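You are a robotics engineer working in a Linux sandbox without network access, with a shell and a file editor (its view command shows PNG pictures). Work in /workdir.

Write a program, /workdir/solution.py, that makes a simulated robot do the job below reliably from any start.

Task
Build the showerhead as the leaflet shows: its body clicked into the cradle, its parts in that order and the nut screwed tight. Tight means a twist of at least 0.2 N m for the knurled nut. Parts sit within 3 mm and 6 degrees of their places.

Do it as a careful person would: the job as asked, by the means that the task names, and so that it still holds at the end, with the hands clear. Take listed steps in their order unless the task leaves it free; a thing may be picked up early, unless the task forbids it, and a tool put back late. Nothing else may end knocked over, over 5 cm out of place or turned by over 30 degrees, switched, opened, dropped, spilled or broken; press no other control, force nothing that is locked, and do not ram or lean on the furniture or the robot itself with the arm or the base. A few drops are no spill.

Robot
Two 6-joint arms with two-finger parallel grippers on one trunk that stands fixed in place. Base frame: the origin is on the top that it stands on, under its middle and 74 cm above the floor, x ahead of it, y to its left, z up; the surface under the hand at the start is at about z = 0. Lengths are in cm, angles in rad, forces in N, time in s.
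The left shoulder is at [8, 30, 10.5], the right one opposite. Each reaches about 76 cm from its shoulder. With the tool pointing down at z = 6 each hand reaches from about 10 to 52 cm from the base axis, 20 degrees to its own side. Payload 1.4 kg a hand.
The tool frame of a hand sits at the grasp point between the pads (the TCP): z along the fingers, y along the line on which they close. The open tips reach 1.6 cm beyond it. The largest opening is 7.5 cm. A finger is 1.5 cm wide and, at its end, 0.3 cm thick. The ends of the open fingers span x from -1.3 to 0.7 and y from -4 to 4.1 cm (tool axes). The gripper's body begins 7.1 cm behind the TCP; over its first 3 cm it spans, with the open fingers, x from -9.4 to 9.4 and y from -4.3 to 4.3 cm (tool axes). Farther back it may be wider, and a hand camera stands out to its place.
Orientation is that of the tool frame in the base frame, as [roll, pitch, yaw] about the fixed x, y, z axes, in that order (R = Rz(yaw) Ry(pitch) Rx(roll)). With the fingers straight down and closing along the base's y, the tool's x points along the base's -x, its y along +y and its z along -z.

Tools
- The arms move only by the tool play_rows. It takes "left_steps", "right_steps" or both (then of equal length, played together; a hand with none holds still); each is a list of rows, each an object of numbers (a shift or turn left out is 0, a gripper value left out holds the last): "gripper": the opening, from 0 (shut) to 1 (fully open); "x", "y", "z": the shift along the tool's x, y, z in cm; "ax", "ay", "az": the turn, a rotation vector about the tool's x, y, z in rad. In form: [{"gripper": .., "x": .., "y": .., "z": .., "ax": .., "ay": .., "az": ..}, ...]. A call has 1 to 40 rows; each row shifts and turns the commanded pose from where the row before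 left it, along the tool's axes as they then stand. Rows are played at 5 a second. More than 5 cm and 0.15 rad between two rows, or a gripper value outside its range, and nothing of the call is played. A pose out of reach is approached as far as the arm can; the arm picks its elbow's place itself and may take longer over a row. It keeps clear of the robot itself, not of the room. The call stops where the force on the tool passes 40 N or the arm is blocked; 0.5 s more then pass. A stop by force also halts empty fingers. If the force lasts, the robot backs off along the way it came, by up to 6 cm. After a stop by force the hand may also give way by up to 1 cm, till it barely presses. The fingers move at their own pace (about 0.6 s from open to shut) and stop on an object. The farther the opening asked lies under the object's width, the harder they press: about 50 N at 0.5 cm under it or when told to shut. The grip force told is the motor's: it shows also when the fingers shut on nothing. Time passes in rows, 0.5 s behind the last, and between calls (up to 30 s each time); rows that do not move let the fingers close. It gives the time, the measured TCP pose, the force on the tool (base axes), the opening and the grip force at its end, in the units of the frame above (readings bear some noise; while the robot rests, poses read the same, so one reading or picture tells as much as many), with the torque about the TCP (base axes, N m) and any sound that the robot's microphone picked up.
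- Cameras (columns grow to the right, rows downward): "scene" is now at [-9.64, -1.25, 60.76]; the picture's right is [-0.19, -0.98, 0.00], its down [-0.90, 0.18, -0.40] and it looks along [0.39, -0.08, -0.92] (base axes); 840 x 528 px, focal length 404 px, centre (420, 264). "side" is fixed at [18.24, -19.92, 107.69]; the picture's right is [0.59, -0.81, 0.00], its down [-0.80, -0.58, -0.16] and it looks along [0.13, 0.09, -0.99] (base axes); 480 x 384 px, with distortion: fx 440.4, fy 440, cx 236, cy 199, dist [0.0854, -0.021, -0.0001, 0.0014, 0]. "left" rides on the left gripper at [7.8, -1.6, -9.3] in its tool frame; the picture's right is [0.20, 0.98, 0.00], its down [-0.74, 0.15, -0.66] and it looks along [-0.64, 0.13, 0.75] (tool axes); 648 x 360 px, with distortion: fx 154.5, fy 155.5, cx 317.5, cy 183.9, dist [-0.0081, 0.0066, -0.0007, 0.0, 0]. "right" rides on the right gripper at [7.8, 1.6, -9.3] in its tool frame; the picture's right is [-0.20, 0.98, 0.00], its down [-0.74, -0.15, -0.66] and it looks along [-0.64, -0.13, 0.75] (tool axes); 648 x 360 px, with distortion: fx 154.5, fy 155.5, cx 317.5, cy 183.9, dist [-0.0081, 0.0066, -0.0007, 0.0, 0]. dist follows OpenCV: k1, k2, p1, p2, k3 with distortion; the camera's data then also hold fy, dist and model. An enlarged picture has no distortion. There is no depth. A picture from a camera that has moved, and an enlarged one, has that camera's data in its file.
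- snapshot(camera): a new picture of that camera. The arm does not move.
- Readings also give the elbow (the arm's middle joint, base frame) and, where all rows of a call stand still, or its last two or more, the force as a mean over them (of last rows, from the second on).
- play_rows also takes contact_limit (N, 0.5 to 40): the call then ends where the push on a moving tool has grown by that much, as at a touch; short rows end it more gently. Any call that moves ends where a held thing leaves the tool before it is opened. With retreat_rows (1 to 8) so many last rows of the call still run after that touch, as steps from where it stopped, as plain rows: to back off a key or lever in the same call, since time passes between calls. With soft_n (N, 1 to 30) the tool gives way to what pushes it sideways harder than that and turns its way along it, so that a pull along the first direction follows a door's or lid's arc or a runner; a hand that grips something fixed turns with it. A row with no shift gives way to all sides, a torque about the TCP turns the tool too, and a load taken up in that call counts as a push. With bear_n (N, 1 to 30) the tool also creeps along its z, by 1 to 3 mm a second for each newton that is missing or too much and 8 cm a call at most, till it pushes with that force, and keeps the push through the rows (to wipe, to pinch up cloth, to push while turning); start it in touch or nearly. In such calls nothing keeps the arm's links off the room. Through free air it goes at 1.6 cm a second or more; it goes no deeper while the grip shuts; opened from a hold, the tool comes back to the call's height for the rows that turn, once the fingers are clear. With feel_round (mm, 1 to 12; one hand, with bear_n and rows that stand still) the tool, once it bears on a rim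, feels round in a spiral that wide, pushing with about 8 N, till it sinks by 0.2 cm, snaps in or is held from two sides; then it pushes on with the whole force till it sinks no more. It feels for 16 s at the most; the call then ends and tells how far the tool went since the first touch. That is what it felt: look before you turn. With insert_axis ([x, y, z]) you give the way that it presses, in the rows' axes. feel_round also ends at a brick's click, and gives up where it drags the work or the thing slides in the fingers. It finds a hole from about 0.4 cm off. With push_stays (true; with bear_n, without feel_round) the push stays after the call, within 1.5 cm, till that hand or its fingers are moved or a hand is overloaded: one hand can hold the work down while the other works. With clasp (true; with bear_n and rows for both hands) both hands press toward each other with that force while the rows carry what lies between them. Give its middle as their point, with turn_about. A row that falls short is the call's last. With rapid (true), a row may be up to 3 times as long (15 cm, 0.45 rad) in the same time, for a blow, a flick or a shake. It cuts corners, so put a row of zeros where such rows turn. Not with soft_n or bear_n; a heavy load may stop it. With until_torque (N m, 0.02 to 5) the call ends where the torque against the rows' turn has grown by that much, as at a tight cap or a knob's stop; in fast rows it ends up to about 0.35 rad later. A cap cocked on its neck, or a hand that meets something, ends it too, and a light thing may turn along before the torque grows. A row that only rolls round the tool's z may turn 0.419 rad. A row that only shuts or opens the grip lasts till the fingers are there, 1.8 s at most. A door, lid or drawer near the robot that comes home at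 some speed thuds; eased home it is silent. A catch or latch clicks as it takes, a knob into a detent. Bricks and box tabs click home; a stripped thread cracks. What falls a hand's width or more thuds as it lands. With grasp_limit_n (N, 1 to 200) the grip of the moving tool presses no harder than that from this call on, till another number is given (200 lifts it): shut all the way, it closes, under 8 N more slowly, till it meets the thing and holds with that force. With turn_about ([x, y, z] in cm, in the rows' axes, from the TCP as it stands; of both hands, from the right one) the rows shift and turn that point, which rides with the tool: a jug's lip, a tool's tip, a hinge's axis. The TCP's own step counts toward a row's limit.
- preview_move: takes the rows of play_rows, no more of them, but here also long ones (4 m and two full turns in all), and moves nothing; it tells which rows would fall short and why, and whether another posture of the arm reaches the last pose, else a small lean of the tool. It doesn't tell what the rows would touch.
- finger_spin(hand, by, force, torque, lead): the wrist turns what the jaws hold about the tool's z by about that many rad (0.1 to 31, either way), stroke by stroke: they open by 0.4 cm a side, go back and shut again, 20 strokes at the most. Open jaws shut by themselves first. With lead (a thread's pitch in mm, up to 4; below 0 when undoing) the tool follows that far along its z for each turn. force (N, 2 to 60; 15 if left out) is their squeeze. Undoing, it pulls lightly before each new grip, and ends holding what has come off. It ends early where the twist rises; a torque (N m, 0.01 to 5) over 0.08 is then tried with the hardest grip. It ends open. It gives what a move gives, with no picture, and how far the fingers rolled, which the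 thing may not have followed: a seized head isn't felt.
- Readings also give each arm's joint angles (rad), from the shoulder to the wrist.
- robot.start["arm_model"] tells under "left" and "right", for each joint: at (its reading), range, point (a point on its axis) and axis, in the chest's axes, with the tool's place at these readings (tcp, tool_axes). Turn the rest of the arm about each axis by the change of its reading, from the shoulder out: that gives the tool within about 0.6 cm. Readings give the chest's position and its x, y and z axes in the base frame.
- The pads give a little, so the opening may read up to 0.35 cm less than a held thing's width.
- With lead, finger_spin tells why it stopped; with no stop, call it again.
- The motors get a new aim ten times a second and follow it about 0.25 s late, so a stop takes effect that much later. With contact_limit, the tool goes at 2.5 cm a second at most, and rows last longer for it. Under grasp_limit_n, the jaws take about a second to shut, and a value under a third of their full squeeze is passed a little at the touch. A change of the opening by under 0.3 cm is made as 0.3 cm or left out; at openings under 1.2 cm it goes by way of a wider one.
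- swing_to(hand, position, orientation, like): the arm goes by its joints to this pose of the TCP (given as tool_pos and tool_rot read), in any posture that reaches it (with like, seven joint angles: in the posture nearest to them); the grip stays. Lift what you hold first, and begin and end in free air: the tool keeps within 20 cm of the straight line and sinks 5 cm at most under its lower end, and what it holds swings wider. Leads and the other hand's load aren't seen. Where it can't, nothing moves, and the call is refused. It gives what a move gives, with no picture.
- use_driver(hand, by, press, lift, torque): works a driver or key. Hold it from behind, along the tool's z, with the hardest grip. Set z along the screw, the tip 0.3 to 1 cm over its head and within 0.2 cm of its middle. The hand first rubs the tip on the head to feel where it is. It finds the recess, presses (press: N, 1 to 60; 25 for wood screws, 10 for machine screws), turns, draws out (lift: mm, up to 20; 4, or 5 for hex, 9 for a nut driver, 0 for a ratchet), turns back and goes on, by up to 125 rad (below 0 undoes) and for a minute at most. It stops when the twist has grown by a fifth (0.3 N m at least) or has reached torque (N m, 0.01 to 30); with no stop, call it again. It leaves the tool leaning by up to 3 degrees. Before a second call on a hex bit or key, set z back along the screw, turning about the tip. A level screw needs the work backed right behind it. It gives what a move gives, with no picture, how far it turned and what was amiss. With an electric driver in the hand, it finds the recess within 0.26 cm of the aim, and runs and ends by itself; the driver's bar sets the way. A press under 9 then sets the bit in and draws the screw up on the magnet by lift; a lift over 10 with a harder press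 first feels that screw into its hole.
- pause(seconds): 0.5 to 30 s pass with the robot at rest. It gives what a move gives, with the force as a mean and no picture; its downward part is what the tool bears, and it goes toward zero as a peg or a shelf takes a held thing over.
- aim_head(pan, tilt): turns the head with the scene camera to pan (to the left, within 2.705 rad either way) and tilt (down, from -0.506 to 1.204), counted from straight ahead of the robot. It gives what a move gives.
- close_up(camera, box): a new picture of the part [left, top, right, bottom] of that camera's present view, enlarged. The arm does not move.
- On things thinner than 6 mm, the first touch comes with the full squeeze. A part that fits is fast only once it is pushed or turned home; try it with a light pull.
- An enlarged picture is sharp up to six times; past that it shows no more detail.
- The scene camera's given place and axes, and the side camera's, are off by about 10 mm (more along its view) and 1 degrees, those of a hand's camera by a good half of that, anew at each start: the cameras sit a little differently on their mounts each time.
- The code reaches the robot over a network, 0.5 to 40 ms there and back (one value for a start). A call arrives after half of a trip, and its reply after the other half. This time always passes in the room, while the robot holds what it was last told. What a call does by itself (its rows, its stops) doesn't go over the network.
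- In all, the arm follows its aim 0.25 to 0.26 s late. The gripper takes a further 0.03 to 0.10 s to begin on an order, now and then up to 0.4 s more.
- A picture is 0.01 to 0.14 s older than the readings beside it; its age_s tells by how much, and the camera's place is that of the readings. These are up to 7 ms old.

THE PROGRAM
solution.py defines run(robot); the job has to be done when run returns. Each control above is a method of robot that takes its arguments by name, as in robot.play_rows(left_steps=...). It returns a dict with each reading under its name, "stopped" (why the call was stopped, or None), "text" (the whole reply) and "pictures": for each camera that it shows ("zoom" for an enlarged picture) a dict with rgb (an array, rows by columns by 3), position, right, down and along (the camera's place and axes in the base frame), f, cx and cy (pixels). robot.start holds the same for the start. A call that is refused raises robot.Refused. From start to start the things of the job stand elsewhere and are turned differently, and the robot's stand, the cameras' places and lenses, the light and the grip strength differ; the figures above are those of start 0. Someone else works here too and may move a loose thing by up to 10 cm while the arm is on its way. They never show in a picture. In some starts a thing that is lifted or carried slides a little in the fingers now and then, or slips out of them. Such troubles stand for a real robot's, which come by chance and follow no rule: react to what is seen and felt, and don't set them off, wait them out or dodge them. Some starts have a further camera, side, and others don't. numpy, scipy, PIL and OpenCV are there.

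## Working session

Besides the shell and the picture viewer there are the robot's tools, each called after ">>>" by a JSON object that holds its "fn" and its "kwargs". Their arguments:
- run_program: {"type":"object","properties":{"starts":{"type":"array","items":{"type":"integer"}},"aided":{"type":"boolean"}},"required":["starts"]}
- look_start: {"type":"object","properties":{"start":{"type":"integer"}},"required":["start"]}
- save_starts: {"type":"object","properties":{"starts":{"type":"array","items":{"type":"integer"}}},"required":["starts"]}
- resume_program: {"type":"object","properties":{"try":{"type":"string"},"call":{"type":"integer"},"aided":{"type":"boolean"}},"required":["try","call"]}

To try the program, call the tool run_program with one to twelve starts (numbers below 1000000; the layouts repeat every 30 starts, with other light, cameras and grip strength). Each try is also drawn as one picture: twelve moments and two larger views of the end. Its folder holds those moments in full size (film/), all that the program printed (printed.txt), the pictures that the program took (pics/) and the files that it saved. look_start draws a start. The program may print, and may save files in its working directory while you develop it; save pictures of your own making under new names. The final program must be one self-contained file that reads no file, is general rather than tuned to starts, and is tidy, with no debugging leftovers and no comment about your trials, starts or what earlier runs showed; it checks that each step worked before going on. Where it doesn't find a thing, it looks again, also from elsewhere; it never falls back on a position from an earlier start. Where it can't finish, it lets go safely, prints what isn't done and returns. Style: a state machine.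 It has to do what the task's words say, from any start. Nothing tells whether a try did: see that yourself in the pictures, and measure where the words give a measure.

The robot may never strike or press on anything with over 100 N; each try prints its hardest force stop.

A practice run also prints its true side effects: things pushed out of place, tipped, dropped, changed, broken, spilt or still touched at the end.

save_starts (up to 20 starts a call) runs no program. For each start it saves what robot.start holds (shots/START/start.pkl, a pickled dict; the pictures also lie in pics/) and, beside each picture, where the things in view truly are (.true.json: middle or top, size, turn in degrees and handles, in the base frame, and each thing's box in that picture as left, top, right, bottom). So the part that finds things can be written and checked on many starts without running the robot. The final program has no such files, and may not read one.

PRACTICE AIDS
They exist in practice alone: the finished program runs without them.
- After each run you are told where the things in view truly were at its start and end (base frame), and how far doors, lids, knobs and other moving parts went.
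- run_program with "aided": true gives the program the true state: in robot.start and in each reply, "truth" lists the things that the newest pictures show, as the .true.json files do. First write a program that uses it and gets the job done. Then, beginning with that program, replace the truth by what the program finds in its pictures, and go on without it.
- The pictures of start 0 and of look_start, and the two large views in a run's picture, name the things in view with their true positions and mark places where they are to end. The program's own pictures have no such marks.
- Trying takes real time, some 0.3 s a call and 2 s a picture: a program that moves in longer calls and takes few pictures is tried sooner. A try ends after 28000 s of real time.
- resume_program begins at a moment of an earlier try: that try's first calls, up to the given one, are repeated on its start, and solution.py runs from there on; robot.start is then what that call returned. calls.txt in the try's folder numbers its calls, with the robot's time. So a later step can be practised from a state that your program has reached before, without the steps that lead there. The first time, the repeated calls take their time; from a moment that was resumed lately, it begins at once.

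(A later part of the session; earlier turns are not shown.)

View /workdir/runs/031_start41/film.png

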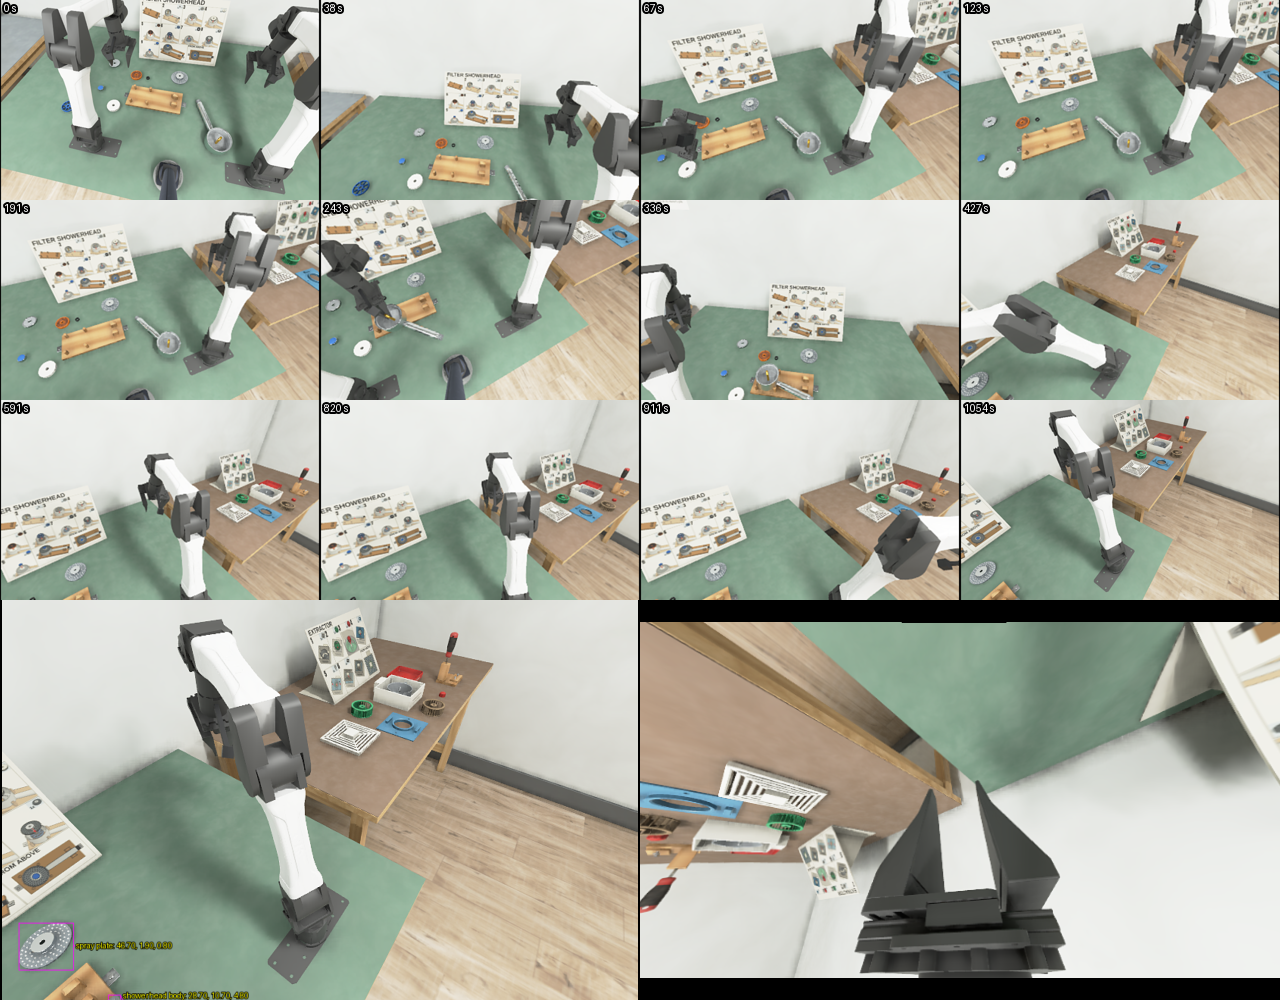

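```bash
cd /workdir && ls && wc -l src/*.py dev/*.py && cat src/00_head.py src/10_geometry.py src/30_things.py
```

```text
__pycache__
dev
pics
runs
shots
solution.py
src
start0
tmp
    22 src/00_head.py
   108 src/10_geometry.py
   102 src/20_kinematics.py
   129 src/30_things.py
   200 src/40_vision.py
   252 src/50_room.py
   185 src/60_arm.py
   185 src/65_cameras.py
   231 src/70_survey.py
   193 src/75_holds.py
   441 src/80_job.py
    33 dev/bias.py
    22 dev/bias2.py
    32 dev/cal1.py
     7 dev/cal2.py
    46 dev/cal3.py
    33 dev/cal4.py
    32 dev/cal5.py
    24 dev/cal6.py
    19 dev/col.py
    28 dev/dims.py
    27 dev/dims2.py
    21 dev/dl.py
    22 dev/drift.py
    30 dev/e1.py
    30 dev/e10.py
    20 dev/e11.py
    22 dev/e12.py
    20 dev/e13.py
    17 dev/e14.py
    11 dev/e15.py
    27 dev/e2.py
    26 dev/e3.py
    28 dev/e4.py
    24 dev/e5.py
    17 dev/e6.py
    15 dev/e7.py
    24 dev/e8.py
    13 dev/e9.py
     4 dev/ed.py
    23 dev/exam.py
    15 dev/fing.py
     9 dev/fits.py
    20 dev/fric.py
    21 dev/fric2.py
    27 dev/geo.py
    52 dev/hooks.py
    12 dev/hv.py
    13 dev/jerr.py
    86 dev/kin0.py
    22 dev/lag.py
    42 dev/lib.py
    92 dev/m0.py
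     5 dev/mk.py
    11 dev/mont.py
    18 dev/probe.py
    14 dev/rect.py
    35 dev/rs.py
    18 dev/self2.py
    31 dev/self3.py
    25 dev/shape.py
    18 dev/shape2.py
    17 dev/shape3.py
    20 dev/sheet.py
     7 dev/show.py
    17 dev/slide.py
    35 dev/stiff.py
    13 dev/stiff2.py
    12 dev/sv.py
    13 dev/t1.py
    12 dev/t2.py
    16 dev/t3.py
    19 dev/t4.py
    23 dev/t5.py
    16 dev/t6.py
    11 dev/t7.py
    20 dev/t8.py
    30 dev/t9.py
    52 dev/vis0.py
    14 dev/world.py
    10 dev/x1.py
    56 dev/x2.py
    16 dev/x3.py
  3760 total
"""Builds the filter showerhead of the leaflet. Lengths are in cm, angles in rad."""
import itertools
from collections import Counter
from contextlib import suppress
from dataclasses import dataclass
from enum import Enum, auto

import cv2
import numpy as np
from scipy.sparse.csgraph import dijkstra
from scipy.spatial import Delaunay
from scipy.spatial.distance import cdist
from scipy.spatial.transform import Rotation


class Setback(Exception):
    """A step did not work out; the job looks round and tries again."""


FAULTS = Setback, ValueError, cv2.error  # the last two come of a view that leaves nothing to fit


# ---------------------------------------------------------------- geometry

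PI = np.pi
UP = np.array([0.0, 0.0, 1.0])
DOWN = np.diag([-1.0, 1.0, -1.0])  # tool axes with the fingers pointing down


def axis_turn(axis, angle):
    """Rotation(s) about a coordinate axis; angle may be an array."""
    angle = np.asarray(angle, float)
    i, j = (axis + 1) % 3, (axis + 2) % 3
    R = np.zeros(angle.shape + (3, 3))
    R[..., axis, axis] = 1
    R[..., i, i] = R[..., j, j] = np.cos(angle)
    R[..., j, i] = np.sin(angle)
    R[..., i, j] = -R[..., j, i]
    return R


def rx(angle):
    return axis_turn(0, angle)


def ry(angle):
    return axis_turn(1, angle)


def rz(angle):
    return axis_turn(2, angle)


def rot(vector):
    return cv2.Rodrigues(np.array(vector, float))[0]


def rotvec(R):
    return Rotation.from_matrix(R).as_rotvec()


def pose(R=np.eye(3), p=(0, 0, 0)):
    R, p = np.asarray(R, float), np.asarray(p, float)
    T = np.zeros(np.broadcast_shapes(R.shape[:-2], p.shape[:-1]) + (4, 4))
    T[..., :3, :3], T[..., :3, 3], T[..., 3, 3] = R, p, 1
    return T


def shift(x=0.0, y=0.0, z=0.0):
    return pose(p=(x, y, z))


def nudge(x):
    """The small motion given by a shift and a rotation vector."""
    return pose(rot(x[3:6]), x[:3])


def unnudge(T):
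    return np.concatenate([T[..., :3, 3], rotvec(T[..., :3, :3])], -1)


def inv(T):
    R = np.swapaxes(T[..., :3, :3], -1, -2)
    return pose(R, -(R @ T[..., :3, 3:])[..., 0])


def apply(T, points):
    return np.asarray(points, float) @ np.swapaxes(T[..., :3, :3], -1, -2) + (
        T[..., None, :3, 3] if T.ndim > 2 else T[:3, 3])


def norm(v):
    return np.linalg.norm(v, axis=-1)


def unit(v):
    return v / np.maximum(norm(v), 1e-9)[..., None]


def wrap(angle):
    return (angle + PI) % (2 * PI) - PI


def heading(T):
    return np.arctan2(T[1, 0], T[0, 0])


def lean(T):
    """The angle between a thing's z axis and the vertical."""
    return np.arccos(np.clip(T[2, 2], -1, 1))


def flat(x, y, yaw=0.0, z=0.0):
    return pose(rz(yaw), (x, y, z))


def ring(radius, z=0.0, count=12):
    a = np.arange(count) * 2 * PI / count
    return np.c_[radius * np.cos(a), radius * np.sin(a), np.full(count, z)]


def corners(lo, hi):
    return np.array(list(itertools.product(*zip(lo, hi))), float)


def jacobian(f, x, step=1e-5):
    y = f(x)
    return y, np.stack([(f(x + step * e) - y) / step for e in np.eye(len(x))], -1)


# ------------------------------------------------------------------ things
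# A thing's frame has its origin under the spindle's axis, at the thing's foot.
# For the body and the cradle, x runs along the handle.

def patch(x0, x1, y0, y1, step=0.25):
    x, y = np.meshgrid(np.arange(x0, x1 + 1e-6, step), np.arange(y0, y1 + 1e-6, step))
    return np.c_[x.ravel(), y.ravel()]


def annulus(inner, outer):
    points = patch(-6.5, 6.5, -6.5, 6.5)
    return points[(norm(points) >= inner) & (norm(points) <= outer)]


def round_outline(eye, profile, tint, count=72):
    """Outline of a turned shape seen from eye: points, tangents, outward normals."""
    radius, z = np.array(profile).T
    out = ring(1.0, count=count)
    widest = np.arctan2(radius - (out @ eye)[:, None], eye[2] - z).argmax(1)
    return out * radius[widest, None] + z[widest, None] * UP, np.cross(UP, out), out, tint


def rod_outline(eye, a, b, radius, out, tint, count=12):
    """The side of a rod (or rounded edge) from a to b that faces roughly along out."""
    points = np.linspace(a, b, count)
    along = np.tile(unit(np.subtract(b, a)), (count, 1))
    normal = unit(np.cross(points - eye, along))
    normal *= np.sign(normal @ out)[:, None]
    return points + radius * normal, along, normal, tint


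@dataclass(frozen=True)
class Part:
    """A round part that goes on the spindle."""
    name: str
    tint: str
    profile: tuple  # radius and height of the circles that bound its tinted surface
    radius: float
    height: float
    seat: float  # height of its foot over the bench once it is in place
    width: float  # where the pads take it
    pad: float  # height of the pads over its foot
    squeeze: float  # N

    def layers(self):
        radius, z = np.array(self.profile).T
        return [(z.max(), self.tint, annulus(0.3 * radius.max(), 0.9 * radius.max())),
                (self.height / 2, "bench", annulus(self.radius + 0.5, self.radius + 1.2))]

    def outline(self, eye):
        return [round_outline(eye, self.profile, self.tint)]


class Body(Part):
    """The cup with its handle. It is held by its spindle."""
    RIM, TIP, HANDLE = 5.05, 7.0, (4.7, 19.9, 1.3, 1.3)  # handle: from, to, height, radius

    def layers(self):
        return [(self.RIM, "metal", annulus(0, 4.2)), (self.RIM, "bench", annulus(5.2, 6.2)),
                (self.TIP - 1.0, "gold", annulus(0, 0.3))]

    def outline(self, eye):
        across = np.cross(UP, eye)
        return super().outline(eye) + [
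            rod_outline(eye, (0, 0, low), (0, 0, high), radius, side * across, "gold", 8)
            for low, high, radius in ((1.5, 5.0, 0.49), (5.5, 6.7, 0.4)) for side in (-1, 1)]


class Cradle:
    """A wooden board with four pegs round the cup and two blocks for the handle."""
    name = "cradle"
    LO, HI, ROUNDING = np.array([-5.99, -5.535, 0]), np.array([19.07, 5.535, 1.21]), (0.2, 0.16)
    MIDDLE, PEG, PEG_TOP = 6.54, 3.8, 4.0

    def layers(self):
        (x0, y0, _), (x1, y1, z) = self.LO, self.HI
        around = patch(x0 - 2, x1 + 2, y0 - 2, y1 + 2, 0.5)
        outside = (abs(around - (self.MIDDLE, 0)) > (self.HI - self.LO)[:2] / 2 + 0.7).any(1)
        return [(z, "wood", patch(x0, x1, y0, y1, 0.5)), (z / 2, "bench", around[outside])]

    def outline(self, eye):
        sides = []
        for axis, (sign, bound) in itertools.product((0, 1), ((-1, self.LO), (1, self.HI))):
            top = sign * (eye[axis] - bound[axis]) < 0
            radius = self.ROUNDING[int(top)]
            ends = np.array([self.LO + 0.6, self.HI - 0.6])
            ends[:, axis] = bound[axis] - sign * radius
            ends[:, 2] = self.HI[2] - radius if top else radius
            out = sign * np.eye(3)[axis] + (UP if top else -UP)
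            sides.append(rod_outline(eye, *ends, radius, out, "wood", (20, 40)[axis]))
        return sides


class Leaflet:
    """A slanted sheet on a stand. It faces along -y."""
    name = "leaflet"
    HALF, FRONT, BACK, TOP = 21.0, -9.65, 9.65, (3.75, 26.5)

    def face(self, x, z):
        return np.array([x, self.FRONT + (self.TOP[0] - self.FRONT) * z / self.TOP[1], z])

    def layers(self):
        rows = [(z, "paper", patch(-20.5, 20.5, *[self.face(0, z)[1]] * 2)) for z in (1.0, 6.0)]
        ends = patch(22, 24, self.FRONT - 1, self.FRONT + 1)
        return rows + [(0.0, "bench", patch(-20.5, 20.5, self.FRONT - 2, self.FRONT - 1)),
                       (0.0, "bench", np.r_[ends, ends * (-1, 1)])]

    def outline(self, eye):
        return [rod_outline(eye, self.face(-20, 0.1), self.face(20, 0.1), 0, -UP, "paper", 40)] + [
            rod_outline(eye, self.face(x, 1), self.face(x, 12), 0, (x, 0, 0), "paper")
            for x in (-self.HALF, self.HALF)]


def disc(radius, height, chamfer=0.04):
    return (radius - chamfer, 0), (radius, chamfer), (radius, height - chamfer), (radius - chamfer, height)


CRADLE, LEAFLET = Cradle(), Leaflet()
BODY = Body("body", "metal", ((4.68, 5.05),), 4.68, 7.0, 1.2, 0.98, 4.4, 200)
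STRAINER = Part("strainer", "grey", ((2.92, 0.75), (2.87, 0.8)), 2.9, 0.8, 1.9, 5.8, 0.68, 25)
FILTER = Part("filter", "grey", disc(2.92, 1.02), 2.9, 1.0, 2.7, 5.8, 0.72, 20)
CARTRIDGE = Part("cartridge", "orange", disc(2.93, 1.02), 2.9, 1.0, 3.7, 5.8, 0.72, 25)
ROTOR = Part("rotor", "blue", disc(2.82, 0.82), 2.8, 0.8, 4.7, 5.6, 0.68, 25)
SEAL = Part("seal", "dark", disc(0.91, 0.81), 0.9, 0.8, 5.5, 1.8, 0.68, 4)
PLATE = Part("plate", "grey", ((4.22, 0.22), (4.39, 0.35), (4.39, 0.4), (4.18, 0.49)), 4.35, 1.6, 5.7, 3.8, 1.35, 25)
NUT = Part("nut", "bluish", ((1.27, 1.13), (1.27, 1.29), (1.16, 1.36)), 1.4, 1.45, 7.3, 2.8, 1.05, 200)
STEPS = (BODY, STRAINER, FILTER, CARTRIDGE, ROTOR, SEAL, PLATE, NUT)
```

```bash
cd /workdir && cat src/40_vision.py
```

```text
# ------------------------------------------------------------------ vision

BENCH_COLOUR = np.array([0.82, 1.0, 0.90])


def ramp(x, zero, one):
    return np.clip((x - zero) / (one - zero), 0, 1)


def tint_of(rgb, tint):
    """How much white-balanced colours are of the named tint, from 0 to 1."""
    r, g, b = np.moveaxis(rgb, -1, 0)
    total = r + g + b + 30
    green, warm, red = (g - 0.6 * r - 0.4 * b) / total, (r - b) / total, (r - g) / total
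    if tint == "bench":
        return ramp(green, 0.014, 0.032) * ramp(abs(warm + 0.03), 0.12, 0.07)
    if tint == "wood":
        return ramp(red, 0.01, 0.04) * ramp(warm, 0.05, 0.1)
    if tint == "orange":
        return ramp(red + np.maximum(total - 480, 0) / 1800, 0.1, 0.15) * ramp(warm, 0.15, 0.2)
    if tint == "blue":
        return ramp(warm, -0.09, -0.16)
    if tint == "bluish":
        return ramp((b - g) / total, 0.025, 0.05)
    if tint == "gold":
        return ramp((g - b) / total, 0.14, 0.21) * ramp(red, 0.17, 0.13)
    neutral = ramp(green, 0.032, 0.014) * ramp(abs(warm), 0.11, 0.07)
    if tint == "dark":
        return neutral * ramp(total, 330, 240)
    others = {"metal": "gold", "paper": "wood"}
    return np.maximum(neutral, tint_of(rgb, others[tint])) if tint in others else neutral


# Colour differences that mark a tint's edge whatever the shadows do.
EDGE_SIGNALS = {"wood": (1, -1, 0), "orange": (1, -1, 0), "gold": (0.5, 0.5, -1),
                "blue": (-0.5, -0.5, 1), "bluish": (-0.3, -0.7, 1)}


def white_balance(picture):
    """Channel gains that give the bench its known colour."""
    rgb = cv2.blur(picture["rgb"], (5, 5))[::3, ::3].reshape(-1, 3).astype(np.float32) + 1
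    rgb = rgb[(rgb[:, 1] > 60) & (rgb[:, 1] < 235)]
    chroma = rgb / rgb[:, 1:2]
    bench = chroma[chroma[:, 0] + chroma[:, 2] < 1.84]
    for _ in range(3):
        colour = np.median(bench if len(bench) else [BENCH_COLOUR], 0)
        bench = chroma[norm(chroma - colour) < 0.05]
    return (BENCH_COLOUR / colour).astype(np.float32)


@dataclass
class Fit:
    """A thing's pose as one picture shows it."""
    pose: np.ndarray
    share: float  # of its visible outline that was found
    information: np.ndarray  # on small motions in the thing's frame, without the prior


class View:
    """An undistorted picture and the camera's pose in the world."""

    def __init__(self, picture, camera, gains):
        self.rgb = cv2.GaussianBlur(picture["rgb"].astype(np.float32), (0, 0), 0.8) * gains
        self.camera, self.f = camera, picture["f"]
        self.centre = np.array([picture["cx"], picture["cy"]]) - 0.5
        self.open = np.ones(self.rgb.shape[:2], np.float32)

    def project(self, points):
        local = apply(inv(self.camera), points)
        pixels = self.centre + self.f * local[..., :2] / np.maximum(local[..., 2:], 1.0)
        return np.where(local[..., 2:] > 1.0, pixels, -1e4)

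    def scale(self, point):
        """Pixels to the centimetre at a point."""
        return self.f / max(apply(inv(self.camera), point)[2], 1.0)

    def sample(self, image, pixels):
        pixels = np.atleast_2d(np.clip(pixels, -1e4, 1e4).astype(np.float32))
        return cv2.remap(image, pixels.reshape(len(pixels), -1, 2), None, cv2.INTER_LINEAR).reshape(
            pixels.shape[:-1] + image.shape[2:])

    def hide(self, balls, margin=0.0):
        """Leave out what lies behind the hull of these spheres (x, y, z, radius)."""
        depth = apply(inv(self.camera), balls[:, :3])[:, 2]
        ahead = depth > np.maximum(1.2 * balls[:, 3], 1.0)
        if ahead.any():
            radii = self.f * (balls[ahead, 3] + margin) / depth[ahead]
            rims = self.project(balls[ahead, :3])[:, None] + radii[:, None, None] * ring(1.0)[:, :2]
            cv2.fillConvexPoly(self.open, cv2.convexHull(rims.reshape(-1, 2).astype(np.int32)), 0)

    def tinted(self, points, tint, unseen=0.0):
        """The tint at world points; unseen where they are hidden or out of the picture."""
        pixels = self.project(points)
        seen = self.sample(self.open, pixels)
        return seen * tint_of(self.sample(self.rgb, pixels), tint) + (1 - seen) * unseen

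    def spot(self, thing, centre, reach, yaws=(0.0,), z=0.0, count=3):
        """The best matches (score, pose) of a level thing within reach of centre."""
        layers = thing.layers()
        size = max(norm(points).max() for *_, points in layers)
        cell = 0.25 if size < 10 else 0.5
        border, half = int(size / cell) + 1, int(reach / cell)
        line = np.arange(-half - border, half + border + 1) * cell
        grid = np.stack(np.meshgrid(line + centre[0], line + centre[1], [z]), -1)[:, :, 0]
        scores = np.ones((len(yaws),) + grid.shape[:2], np.float32)
        for height, tint, points in layers:
            layer = self.tinted(grid + height * UP, tint, 0.6 if tint == "bench" else 0.1).astype(np.float32)
            for score, yaw in zip(scores, yaws):
                kernel = np.zeros((2 * border + 1,) * 2, np.float32)
                columns, rows = np.rint(points @ rz(yaw)[:2, :2].T / cell).astype(int).T + border
                kernel[rows, columns] = 1
                score *= cv2.filter2D(layer, -1, kernel / kernel.sum())
        inner = np.s_[border:-border, border:-border]
        grid, best, turn = grid[inner], scores.max(0)[inner], scores.argmax(0)[inner]
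        matches = []
        for _ in range(count):
            at = np.unravel_index(best.argmax(), best.shape)
            matches.append((float(best[at]), flat(*grid[at][:2], yaws[turn[at]], z)))
            best[norm(grid - grid[at]) < max(size, 3.0)] = 0
        return matches

    def _seek_edges(self, pixels, normals, reach, tint):
        """How far along each normal the tint's edge lies; NaN where there is none."""
        gap, steps = 6, int(2 * reach) + 1
        line = np.arange(-steps - gap, steps + gap + 1) / 2
        where = pixels[:, None] + line[:, None] * normals[:, None]
        colours, seen = self.sample(self.rgb, where), self.sample(self.open, where) > 0.99
        change = colours[:, gap - 1:-gap - 1] - colours[:, gap + 1:1 - gap]
        slope = change @ np.float32(EDGE_SIGNALS[tint]) if tint in EDGE_SIGNALS else norm(change)
        inside = tint_of(colours, tint)
        before, behind = inside[:, :-2 * gap], inside[:, 2 * gap:]
        worth = np.sqrt(np.maximum(slope, 0)) * before * (1.2 - behind) * (slope > 2.5) * (before > 0.4)
        worth *= seen[:, :-2 * gap] * seen[:, 2 * gap:] * np.exp(-0.5 * (line[gap:-gap] / reach) ** 2)
        peaks = worth[:, 1:-1] * (slope[:, 1:-1] >= slope[:, :-2]) * (slope[:, 1:-1] > slope[:, 2:])
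        rows, at = np.arange(len(pixels)), peaks.argmax(1)
        a, b, c = (slope[rows, at + i] for i in range(3))
        offsets = (at + 1 - steps + 0.5 * (a - c) / np.minimum(a - 2 * b + c, -1e-6)) / 2
        return np.where(peaks[rows, at] > 0, offsets, np.nan), behind[rows, at + 1] < 0.6

    def fit(self, thing, guess, spread, reach, frame=None):
        """Fits a thing's outline. spread is the guess's doubt (shift and turn, in frame or
        else in the thing's own), reach how far off (cm) the edges are first looked for."""
        frame = guess if frame is None else frame
        motion, prior = np.zeros(6), np.diag(1 / np.maximum(spread, 1e-5) ** 2)

        def moved(x):
            return frame @ nudge(x) @ inv(frame) @ guess

        for shrink in (1, 0.7, 0.45, 0.3, 0.15, 0.1):
            T = moved(motion)
            span = np.clip(reach * shrink * self.scale(T[:3, 3]), 2.5, 60)
            found = []
            for points, along, out, tint in thing.outline(apply(inv(T), self.camera[:3, 3])):
                pixels, ahead, outside = (self.project(apply(T, points + 0.01 * d)) for d in (0, along, out))
                normals = unit(ahead - pixels)[:, ::-1] * (-1, 1)
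                normals *= np.sign(((outside - pixels) * normals).sum(1))[:, None]
                found.append((points, pixels, normals, *self._seek_edges(pixels, normals, span, tint)))
            points, pixels, normals, offsets, clean = map(np.concatenate, zip(*found))
            hit = np.isfinite(offsets)
            errors, J = jacobian(lambda x: ((self.project(apply(moved(x), points)) - pixels)
                                            * normals).sum(1)[hit] - offsets[hit], motion)
            step, tolerance = np.zeros(6), max(0.6, span / 5)
            for widen in (3, 2, 1, 1, 1):
                misfit = (errors + J @ step) / (tolerance * widen)
                weighted = J.T * np.where(clean[hit], 1, 0.4) / (2 * tolerance * (1 + misfit ** 2)) ** 2
                step = -np.linalg.solve(weighted @ J + prior, weighted @ errors + prior @ motion)
            motion = motion + step
        close = abs(errors + J @ step) < max(1.2, 0.04 * self.scale(T[:3, 3]) + 0.001 * self.f)
        visible = max((self.sample(self.open, pixels) > 0.99).sum(), 0.3 * len(hit))
        return Fit(moved(motion), (close * np.where(clean[hit], 1, 0.7)).sum() / visible, weighted @ J)

    def marks(self, T):
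        """How strongly the far half of a disc's face is marked by a mesh, or by a groove in glare."""
        ways = ring(1.0, count=48)
        ways = ways[ways @ apply(inv(T), self.camera[:3, 3]) < 0]
        pixels = self.project(apply(T, np.linspace(1.15, 2.7, 70)[:, None] * ways[:, None] + 0.85 * UP))
        grey = self.sample(self.rgb, pixels).mean(-1)
        dips = 1 - (grey + 5) / (cv2.morphologyEx(grey, cv2.MORPH_CLOSE, np.ones((1, 11))) + 5)
        return np.percentile((dips * self.sample(self.open, pixels)).max(1), 60)

    def handle_yaw(self, T, turns):
        """The turn about z that lays the body's handle on its bright streak, and the score."""
        start, end, height, radius = BODY.HANDLE
        x = np.linspace(start + 2, end - 3, 16)[:, None, None]
        scores = []
        for turn in turns:
            turned = T @ flat(0, 0, turn)
            eye = apply(inv(turned), self.camera[:3, 3]) - height * UP
            slant = np.arctan2(eye[1], eye[2])
            angles = slant / 2 + np.linspace(-0.65, 0.65, 7)
            streak = radius * np.c_[0 * angles, np.sin(angles), np.cos(angles)]
            beside = np.outer([-2.4, -1.8, 1.8, 2.4], [0, np.cos(slant), -np.sin(slant)])
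            on, off = (self.tinted(apply(turned, x * (1, 0, 0) + height * UP + offsets), "grey", 0.4).mean()
                       for offsets in (streak, beside))
            scores.append(on * (1 - off))
        scores = np.array(scores)
        best = (scores > 0.93 * scores.max()) & (abs(wrap(turns - turns[scores.argmax()])) < 0.2)
        return np.angle(np.exp(1j * turns[best]).sum()), scores.max()
```

```bash
cd /workdir && cat src/20_kinematics.py src/50_room.py
```

```text
# -------------------------------------------------------------- kinematics

class Kinematics:
    """One arm. Its six joint angles are counted from the pose with the upper
    arm upright, the forearm ahead and the fingers down.

    The nominal model matches the robot's readings. The true model adds the
    errors that are learnt from the hand camera: a shifted base, joint offsets,
    the camera's seat, play in the gears and the wrist's sag.
    """

    SHOULDER, UPPER, FORE, DROP = 2.0, 26.41, np.array([24.5, 0.0, 6.0]), 7.4
    WRIST_TO_TCP = np.array([4.4, 0.0, 16.625])
    BASE, OFFSET, SEAT, PLAY, SAG = (slice(0, 6), slice(6, 12), slice(12, 18),
                                     slice(18, 24), slice(24, 26))
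    PRIOR = np.r_[np.zeros(18), np.radians([.16, .03, .03, .04, .1, .05]), .007, .015]
    SPREAD = np.r_[[.7] * 3, .02, .02, .001, .02, .02, .025, .04, .03, .03,
                   [.45] * 3, [.009] * 3, [.0006] * 6, .004, .004]

    def __init__(self, hand, start):
        model = start["arm_model"][hand]
        self.hand = hand
        self.side = 1 if hand == "left" else -1
        self.origin = np.r_[model["point"][0][:2], model["point"][1][2] + start["chest position"][2]]
        ends = np.array([self.from_reading(q) for q in np.array(model["range"]).T])
        self.lo, self.hi = ends.min(0), ends.max(0)
        self.errors = self.PRIOR.copy()

    def read_pose(self, reply):
        R = Rotation.from_euler("xyz", reply[self.hand + "_tool_rot"]).as_matrix()
        return pose(R, reply[self.hand + "_tool_pos"])

    def from_reading(self, q):
        s = self.side
        return np.array([-s * q[0], q[1], q[3] - PI / 2, q[4] - PI / 2, s * (q[5] - PI / 2), s * q[6]])

    def to_reading(self, a):
        s = self.side
        return [float(q) for q in (-s * a[0], a[1], 0, a[2] + PI / 2, a[3] + PI / 2,
                                   s * a[4] + PI / 2, s * a[5])]

    def chain(self, a):
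        """Shoulder, elbow, forearm end, wrist and tool pose for joint angles a."""
        R = rz(a[..., 0])
        shoulder = self.origin + R[..., 0] * self.SHOULDER
        R = R @ ry(a[..., 1])
        elbow = shoulder + R[..., 2] * self.UPPER
        R = R @ ry(a[..., 2])
        end = elbow + R @ self.FORE
        R = R @ ry(a[..., 3])
        wrist = end - R[..., 2] * self.DROP
        R = R @ rx(a[..., 4]) @ rz(a[..., 5]) @ DOWN
        return shoulder, elbow, end, wrist, pose(R, wrist + R @ self.WRIST_TO_TCP)

    def forward(self, a):
        return self.chain(a)[-1]

    def inverse(self, T):
        """Joint angles for nominal tool pose(s) T; NaN where out of reach."""
        R = T[..., :3, :3]
        w = T[..., :3, 3] - R @ self.WRIST_TO_TCP - self.origin
        swivel = np.arctan2(w[..., 1], w[..., 0])
        M = rz(-swivel) @ R @ DOWN
        pitch = np.arctan2(M[..., 0, 2], M[..., 2, 2])
        r = norm(w[..., :2]) - self.SHOULDER + self.DROP * np.sin(pitch)
        z = w[..., 2] + self.DROP * np.cos(pitch)
        upper, fore = self.UPPER, norm(self.FORE)
        c = (r * r + z * z - upper ** 2 - fore ** 2) / (2 * upper * fore)
        bend = np.arccos(np.where(abs(c) < 1, c, np.nan))
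        lift = np.arctan2(r, z) - np.arctan2(fore * np.sin(bend), upper + fore * c)
        elbow = bend - np.arctan2(self.FORE[0], self.FORE[2])
        return np.stack([swivel, lift, elbow, pitch - lift - elbow,
                         np.arcsin(np.clip(-M[..., 1, 2], -1, 1)),
                         np.arctan2(M[..., 1, 0], M[..., 1, 1])], -1)

    def room(self, a):
        """How far the joints are from their ends, the elbow from straight and the wrist from the base."""
        bend = a[..., 2] + np.arctan2(self.FORE[0], self.FORE[2])
        ahead = ((self.chain(a)[3] - self.origin) * rz(a[..., 0])[..., 0]).sum(-1)
        spare = np.min([np.minimum(a - self.lo, self.hi - a).min(-1), bend - 0.12, (ahead - 4) / 20], 0)
        return np.nan_to_num(spare, nan=-1.0)

    def _base(self, errors):
        return pose(p=self.origin) @ nudge(errors[self.BASE]) @ pose(p=-self.origin)

    def _bias(self, a, errors):
        pitch = a[..., 1:4].sum(-1)
        bias = np.zeros_like(a) + errors[self.OFFSET]
        bias[..., 3] -= errors[self.SAG][0] * 1.5 * np.sin(pitch)
        bias[..., 4] -= errors[self.SAG][1] * 0.7 * np.cos(pitch) * np.sin(a[..., 4])
        return bias

    def true_pose(self, a, slack=0.0, errors=None):
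        """Where the tool really is; slack is each gear's side of its play, -1 to 1."""
        errors = self.errors if errors is None else errors
        return self._base(errors) @ self.forward(a + self._bias(a, errors) + slack * errors[self.PLAY])

    def true_inverse(self, T):
        a = self.inverse(inv(self._base(self.errors)) @ T)
        return a - self._bias(a, self.errors)


# ------------------------------------------------- obstacles and clearance

@dataclass
class Solid:
    """A convex obstacle, bounded by planes."""
    normals: np.ndarray
    offsets: np.ndarray

    def distance(self, points):
        return (self.normals @ points.T - self.offsets[:, None]).max(0)


@dataclass
class Balls:
    """An obstacle made of spheres (x, y, z, radius)."""
    balls: np.ndarray

    def distance(self, points):
        return (cdist(self.balls[:, :3], points) - self.balls[:, 3:]).min(0)


@dataclass
class Tube:
    """An upright, hollow wall."""
    frame: np.ndarray
    inner: float
    outer: float
    top: float

    def distance(self, points):
        x, y, z = apply(inv(self.frame), points).T
        radius = np.hypot(x, y)
        return np.max([self.inner - radius, radius - self.outer, z - self.top], 0)


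def distance_to(solids, points):
    return np.min([each.distance(points.reshape(-1, 3)) for each in solids], 0).reshape(points.shape[:-1])


def gap_to(solids, balls):
    """The least gap between solids and each group of spheres."""
    return (distance_to(solids, balls[..., :3]) - balls[..., 3]).min(-1)


def solid(T, normals, points):
    """The tightest solid with these face normals round points, all given in frame T."""
    normals = unit(np.asarray(normals, float)) @ T[:3, :3].T
    return Solid(normals, (apply(T, points) @ normals.T).max(0))


def block(T, lo, hi):
    return solid(T, np.r_[np.eye(3), -np.eye(3)[:2]], corners(lo, hi))


def placed(T, balls):
    """Spheres given in frame(s) T, in the outer frame."""
    centres = apply(T, balls[:, :3])
    return np.concatenate([centres, np.broadcast_to(balls[:, 3:], centres.shape[:-1] + (1,))], -1)


def balls_of(part):
    """Groups of spheres that fill a part."""
    if part is BODY:
        start, end, height, radius = part.HANDLE
        cup = np.r_[ring(part.radius - 1.2, 1.2), ring(part.radius - 1.2, part.RIM - 1.0)]
        return [np.c_[cup, [1.2] * len(cup)],
                np.linspace((start, 0, height, radius), (end - 1, 0, height, radius), 10)]
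    radius = min(part.height, 1.0) / 2
    return [np.c_[ring(part.radius - radius, radius), [radius] * 12]]


def solids_of(thing, T):
    if thing is LEAFLET:
        prism = [(x, y, z) for x in (-thing.HALF, thing.HALF)
                 for y, z in ((thing.FRONT, 0), thing.TOP, (thing.BACK, 0))]
        facing = np.cross((1, 0, 0), thing.face(0, 1) - thing.face(0, 0))
        return [solid(T, [facing, (1, 0, 0), (-1, 0, 0), (0, 1, 0), UP], prism)]
    if thing is CRADLE:
        pegs = [(x, y, z, 0.65) for x, y in corners([-thing.PEG] * 2, [thing.PEG] * 2)
                for z in (1.8, 2.6, thing.PEG_TOP - 0.6)]
        return [block(T, thing.LO, thing.HI), block(T, (-8.6, -1.3, 0), (21.7, 1.3, 0.8)),
                block(T, (14.3, -3, 0), (17.4, 3, thing.PEG_TOP)), Balls(placed(T, np.array(pegs)))]
    if thing is BODY:
        return [Tube(T, 4.42, thing.radius, thing.RIM), Tube(T, 4.15, thing.radius, 4.5),
                Tube(T, -9.0, 0.49, thing.TIP), Balls(placed(T, balls_of(thing)[1]))]
    return [Tube(T, -9.0, thing.radius, thing.height)]


def finger_balls():
    """Spheres along one tapering finger whose pad lies in the plane y = 0."""
    balls = []
    for depth in (0.1, 0.6, 1.2, 1.8, 2.4, 3.0, 3.6, 4.4, 5.6):
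        radius = np.interp(depth, (0, 2, 3, 4, 6), (0.2, 0.56, 0.85, 1.25, 2.2)) / 2
        balls += [(x, radius, 1.6 - depth, radius)
                  for x in np.linspace(0.7 - radius, radius - 0.3 - depth, 2 + int(depth / 1.5))]
    return np.array(balls)


FINGER = finger_balls()
GRIPPER = np.array([(x, y, -6.8, 2.2) for x in (-1.2, -4.6, -8.0) for y in (-3.8, 0, 3.8)]
                   + [(-4.4, 0, z, 3.5) for z in (-10.5, -14.5, -18.5)])
HAND_CAMERA = np.array([(8.7, -1.8, -10.5, 1.9), (4.0, -1.0, -11.0, 1.2)])
MAST = np.r_[np.linspace((2.5, 0, 0, 2.9), (-14.8, 0, 50, 2.9), 20), [(-13, 0, 59, 9)]]
BASE_PLATE = (-3.8, -10, 0), (3.8, 10, 1.0)
MAST_FOOT = np.linspace((-0.45, 0, 0, 5.4), (-0.45, 0, 5.2, 5.4), 3)
LEVERS = np.array([40, 35, 28, 22, 22, 10.0])  # cm of travel to the radian, joint by joint


def hand_balls(side, opening):
    """Groups of spheres that cover the hand, in the tool frame."""
    finger = FINGER + (0, opening / 2, 0, 0)
    return [finger, finger * (1, -1, 1, 1), GRIPPER, HAND_CAMERA * (1, side, 1, 1)]


def link_balls(shoulder, elbow, end, wrist):
    """Groups of spheres that cover the upper arm and the forearm."""
    upper = [(shoulder + share * (elbow - shoulder), 4.1) for share in np.linspace(0.1, 0.85, 6)]
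    fore = [(elbow + share * (end - elbow), radius)
            for share, radius in zip(np.linspace(0, 1, 5), (5.5, 5.5, 4.5, 4.0, 4.0))] + [((end + wrist) / 2, 3.8)]
    return [np.stack([np.insert(centre, 3, radius, -1) for centre, radius in link], -2) for link in (upper, fore)]


class Room:
    """Where things stand, and ways for an arm between them."""

    MARGIN = 2.0

    def __init__(self, arms):
        self.arms = arms
        self.places = {}
        self.walls = []
        self.bench = np.zeros((0, 3))
        self.clutter = BODY.TIP  # how tall a loose thing can be, wherever it has been put

    def on_bench(self, points):
        """Whether points lie over a part of the bench that has been seen."""
        return cdist(points.reshape(-1, 3)[:, :2], self.bench[:, :2]).min(1).reshape(points.shape[:-1]) < 3

    def obstacles(self, arm, ignore=(), parked=False):
        """All solids but this arm's own; with parked, the other arm is taken to be out of the way."""
        solids = list(self.walls)
        for thing, T in self.places.items():
            if thing not in ignore:
                solids += solids_of(thing, T)
        for each in self.arms:
            solids.append(block(shift(*each.origin[:2]), *BASE_PLATE))
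            if each is not arm:
                balls = each.base_ball if parked else np.concatenate([each.base_ball] + each.balls())
                solids.append(Balls(balls[balls[:, 3] > 0.5]))
        return solids

    def clearance(self, arm, angles, opening, solids, load=(), clutter=0.0):
        """The least gap between the arm at each row of angles and all else. Gaps to the
        robot itself count threefold. The gap to the bench counts less where clutter is to be
        passed over; else the fingers may come down to it."""
        upper, fore = link_balls(*arm.chain(angles)[:4])
        hand = placed(arm.true_pose(angles), np.concatenate(hand_balls(arm.side, opening) + list(load)))
        balls = np.concatenate([hand, fore, upper[:, 2:]], 1)
        heights = (balls[..., 2] - balls[..., 3])[:, 0 if clutter else 2 * len(FINGER):]
        bench = heights.min(1) * self.MARGIN / (self.MARGIN + clutter)
        folded = norm(hand[:, ::2, None, :3] - upper[:, None, :, :3]) - hand[:, ::2, None, 3] - upper[:, None, :, 3]
        own = np.min([gap_to([Balls(arm.base_ball)], hand), gap_to([Balls(np.r_[MAST, MAST_FOOT])], balls),
                      folded.min((1, 2))], 0)
        return np.min([gap_to(solids, balls), bench, 3 * own], 0)

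    def route(self, arm, goal, load=()):
        """Joint angles of the corners of a clear way to goal."""
        return Router(self, arm, goal, load).way()


class Router:
    """Finds a way between the obstacles in an arm's joint angles. A load is kept level and low."""

    def __init__(self, room, arm, goal, load):
        self.room, self.arm, self.load = room, arm, load
        self.ends, self.solids = np.array([arm.angles, goal]), room.obstacles(arm)
        self.end_gaps = self.gaps(self.ends)
        self.random = np.random.default_rng(0)

    def gaps(self, angles):
        return self.room.clearance(self.arm, angles, self.arm.opening, self.solids, self.load, self.room.clutter)

    def clear(self, angles):
        """Whether there is room at these angles; less is asked for near a cramped end."""
        away = cdist(angles * LEVERS, self.ends * LEVERS)
        needed = np.minimum((0.8 * self.end_gaps - 0.15 + 0.1 * away).min(1), self.room.MARGIN)
        spare = min(0.03, self.arm.room(self.ends).min() - 0.01)
        return (self.gaps(angles) >= needed) & (self.arm.room(angles) > spare)

    def advance(self, a, b):
        """The farthest clear angles on the straight way from a to b."""
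        steps = np.linspace(a, b, 2 + int(norm((b - a) * LEVERS) / 1.5))
        return steps[max(np.cumprod(self.clear(steps)).sum() - 1, 0)]

    def passable(self, a, b):
        return np.array_equal(self.advance(a, b), b)

    def scattered(self, wide, count):
        """Angles round the straight way."""
        spread = (0.5, 0.4, 0.4, 0.02, 0.015, 0.7) if self.load else (0.6, 0.5, 0.5, 0.5, 0.3, 0.8)
        noise = wide * self.random.normal(scale=spread, size=(count, 6)) * self.random.random((count, 1))
        noise[:, 3] -= noise[:, 1] + noise[:, 2]
        shares = np.clip(self.random.uniform(-0.2, 1.2, (count, 1)), 0, 1)
        nodes = self.ends[0] + shares * (self.ends[1] - self.ends[0]) + noise
        nodes = nodes[self.arm.room(nodes) > 0.03]
        return nodes[self.arm.forward(nodes)[:, 2, 3] < (28 if self.load else 60)]

    def cheapest(self, nodes, tries=300):
        """The cheapest way by some of these nodes, if any; links are tested only when wanted."""
        nodes, tested = np.r_[self.ends, nodes], set()
        toll = np.exp(self.arm.forward(nodes)[:, 2, 3] / 12) if self.load else np.ones(len(nodes))
        costs = (cdist(nodes * LEVERS, nodes * LEVERS) + 3) * (toll + toll[:, None])
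        for _ in range(tries):
            _, onward = dijkstra(costs, indices=1, return_predecessors=True)
            if onward[0] < 0:
                break
            way = [0]
            while way[-1] != 1:
                way.append(onward[way[-1]])
            for i, j in zip(way, way[1:]):
                if (i, j) not in tested and not self.passable(nodes[i], nodes[j]):
                    costs[i, j] = costs[j, i] = 0
                    break
                tested.add((i, j))
            else:
                return list(nodes[way[1:]])
        return None

    def explore(self):
        """A roundabout way, from two trees of ways that grow from the ends till they meet."""
        trees = [[[end]] for end in self.ends]
        for turn, target in enumerate(self.scattered(2.0, 5000)[:1200]):
            for tree in trees[::-1] if turn % 2 else trees:
                branch = tree[norm((np.array([way[-1] for way in tree]) - target) * LEVERS).argmin()]
                target = self.advance(branch[-1], target)
                tree.append(branch + [target])
            there, back = trees[0][-1], trees[1][-1]
            if np.array_equal(there[-1], back[-1]):
                way = there[1:] + back[-2::-1]
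                halfway = (np.array(way) + ([there[0]] + way[:-1])) / 2
                return self.cheapest(np.r_[way[:-1], halfway], 1000) or way
        raise Setback(f"the {self.arm.hand} arm finds no clear way")

    def way(self):
        if self.passable(*self.ends):
            return [self.ends[1]]
        above = [self.arm.true_inverse(shift(z=z) @ self.arm.true_pose(self.ends)) for z in (1.5, 3, 5, 8, 12)]
        nodes = np.concatenate(above + [self.scattered(0.7, 600)])
        nodes = nodes[self.arm.room(nodes) > 0.03]
        return self.cheapest(nodes[self.clear(nodes)][:100]) or self.explore()
```

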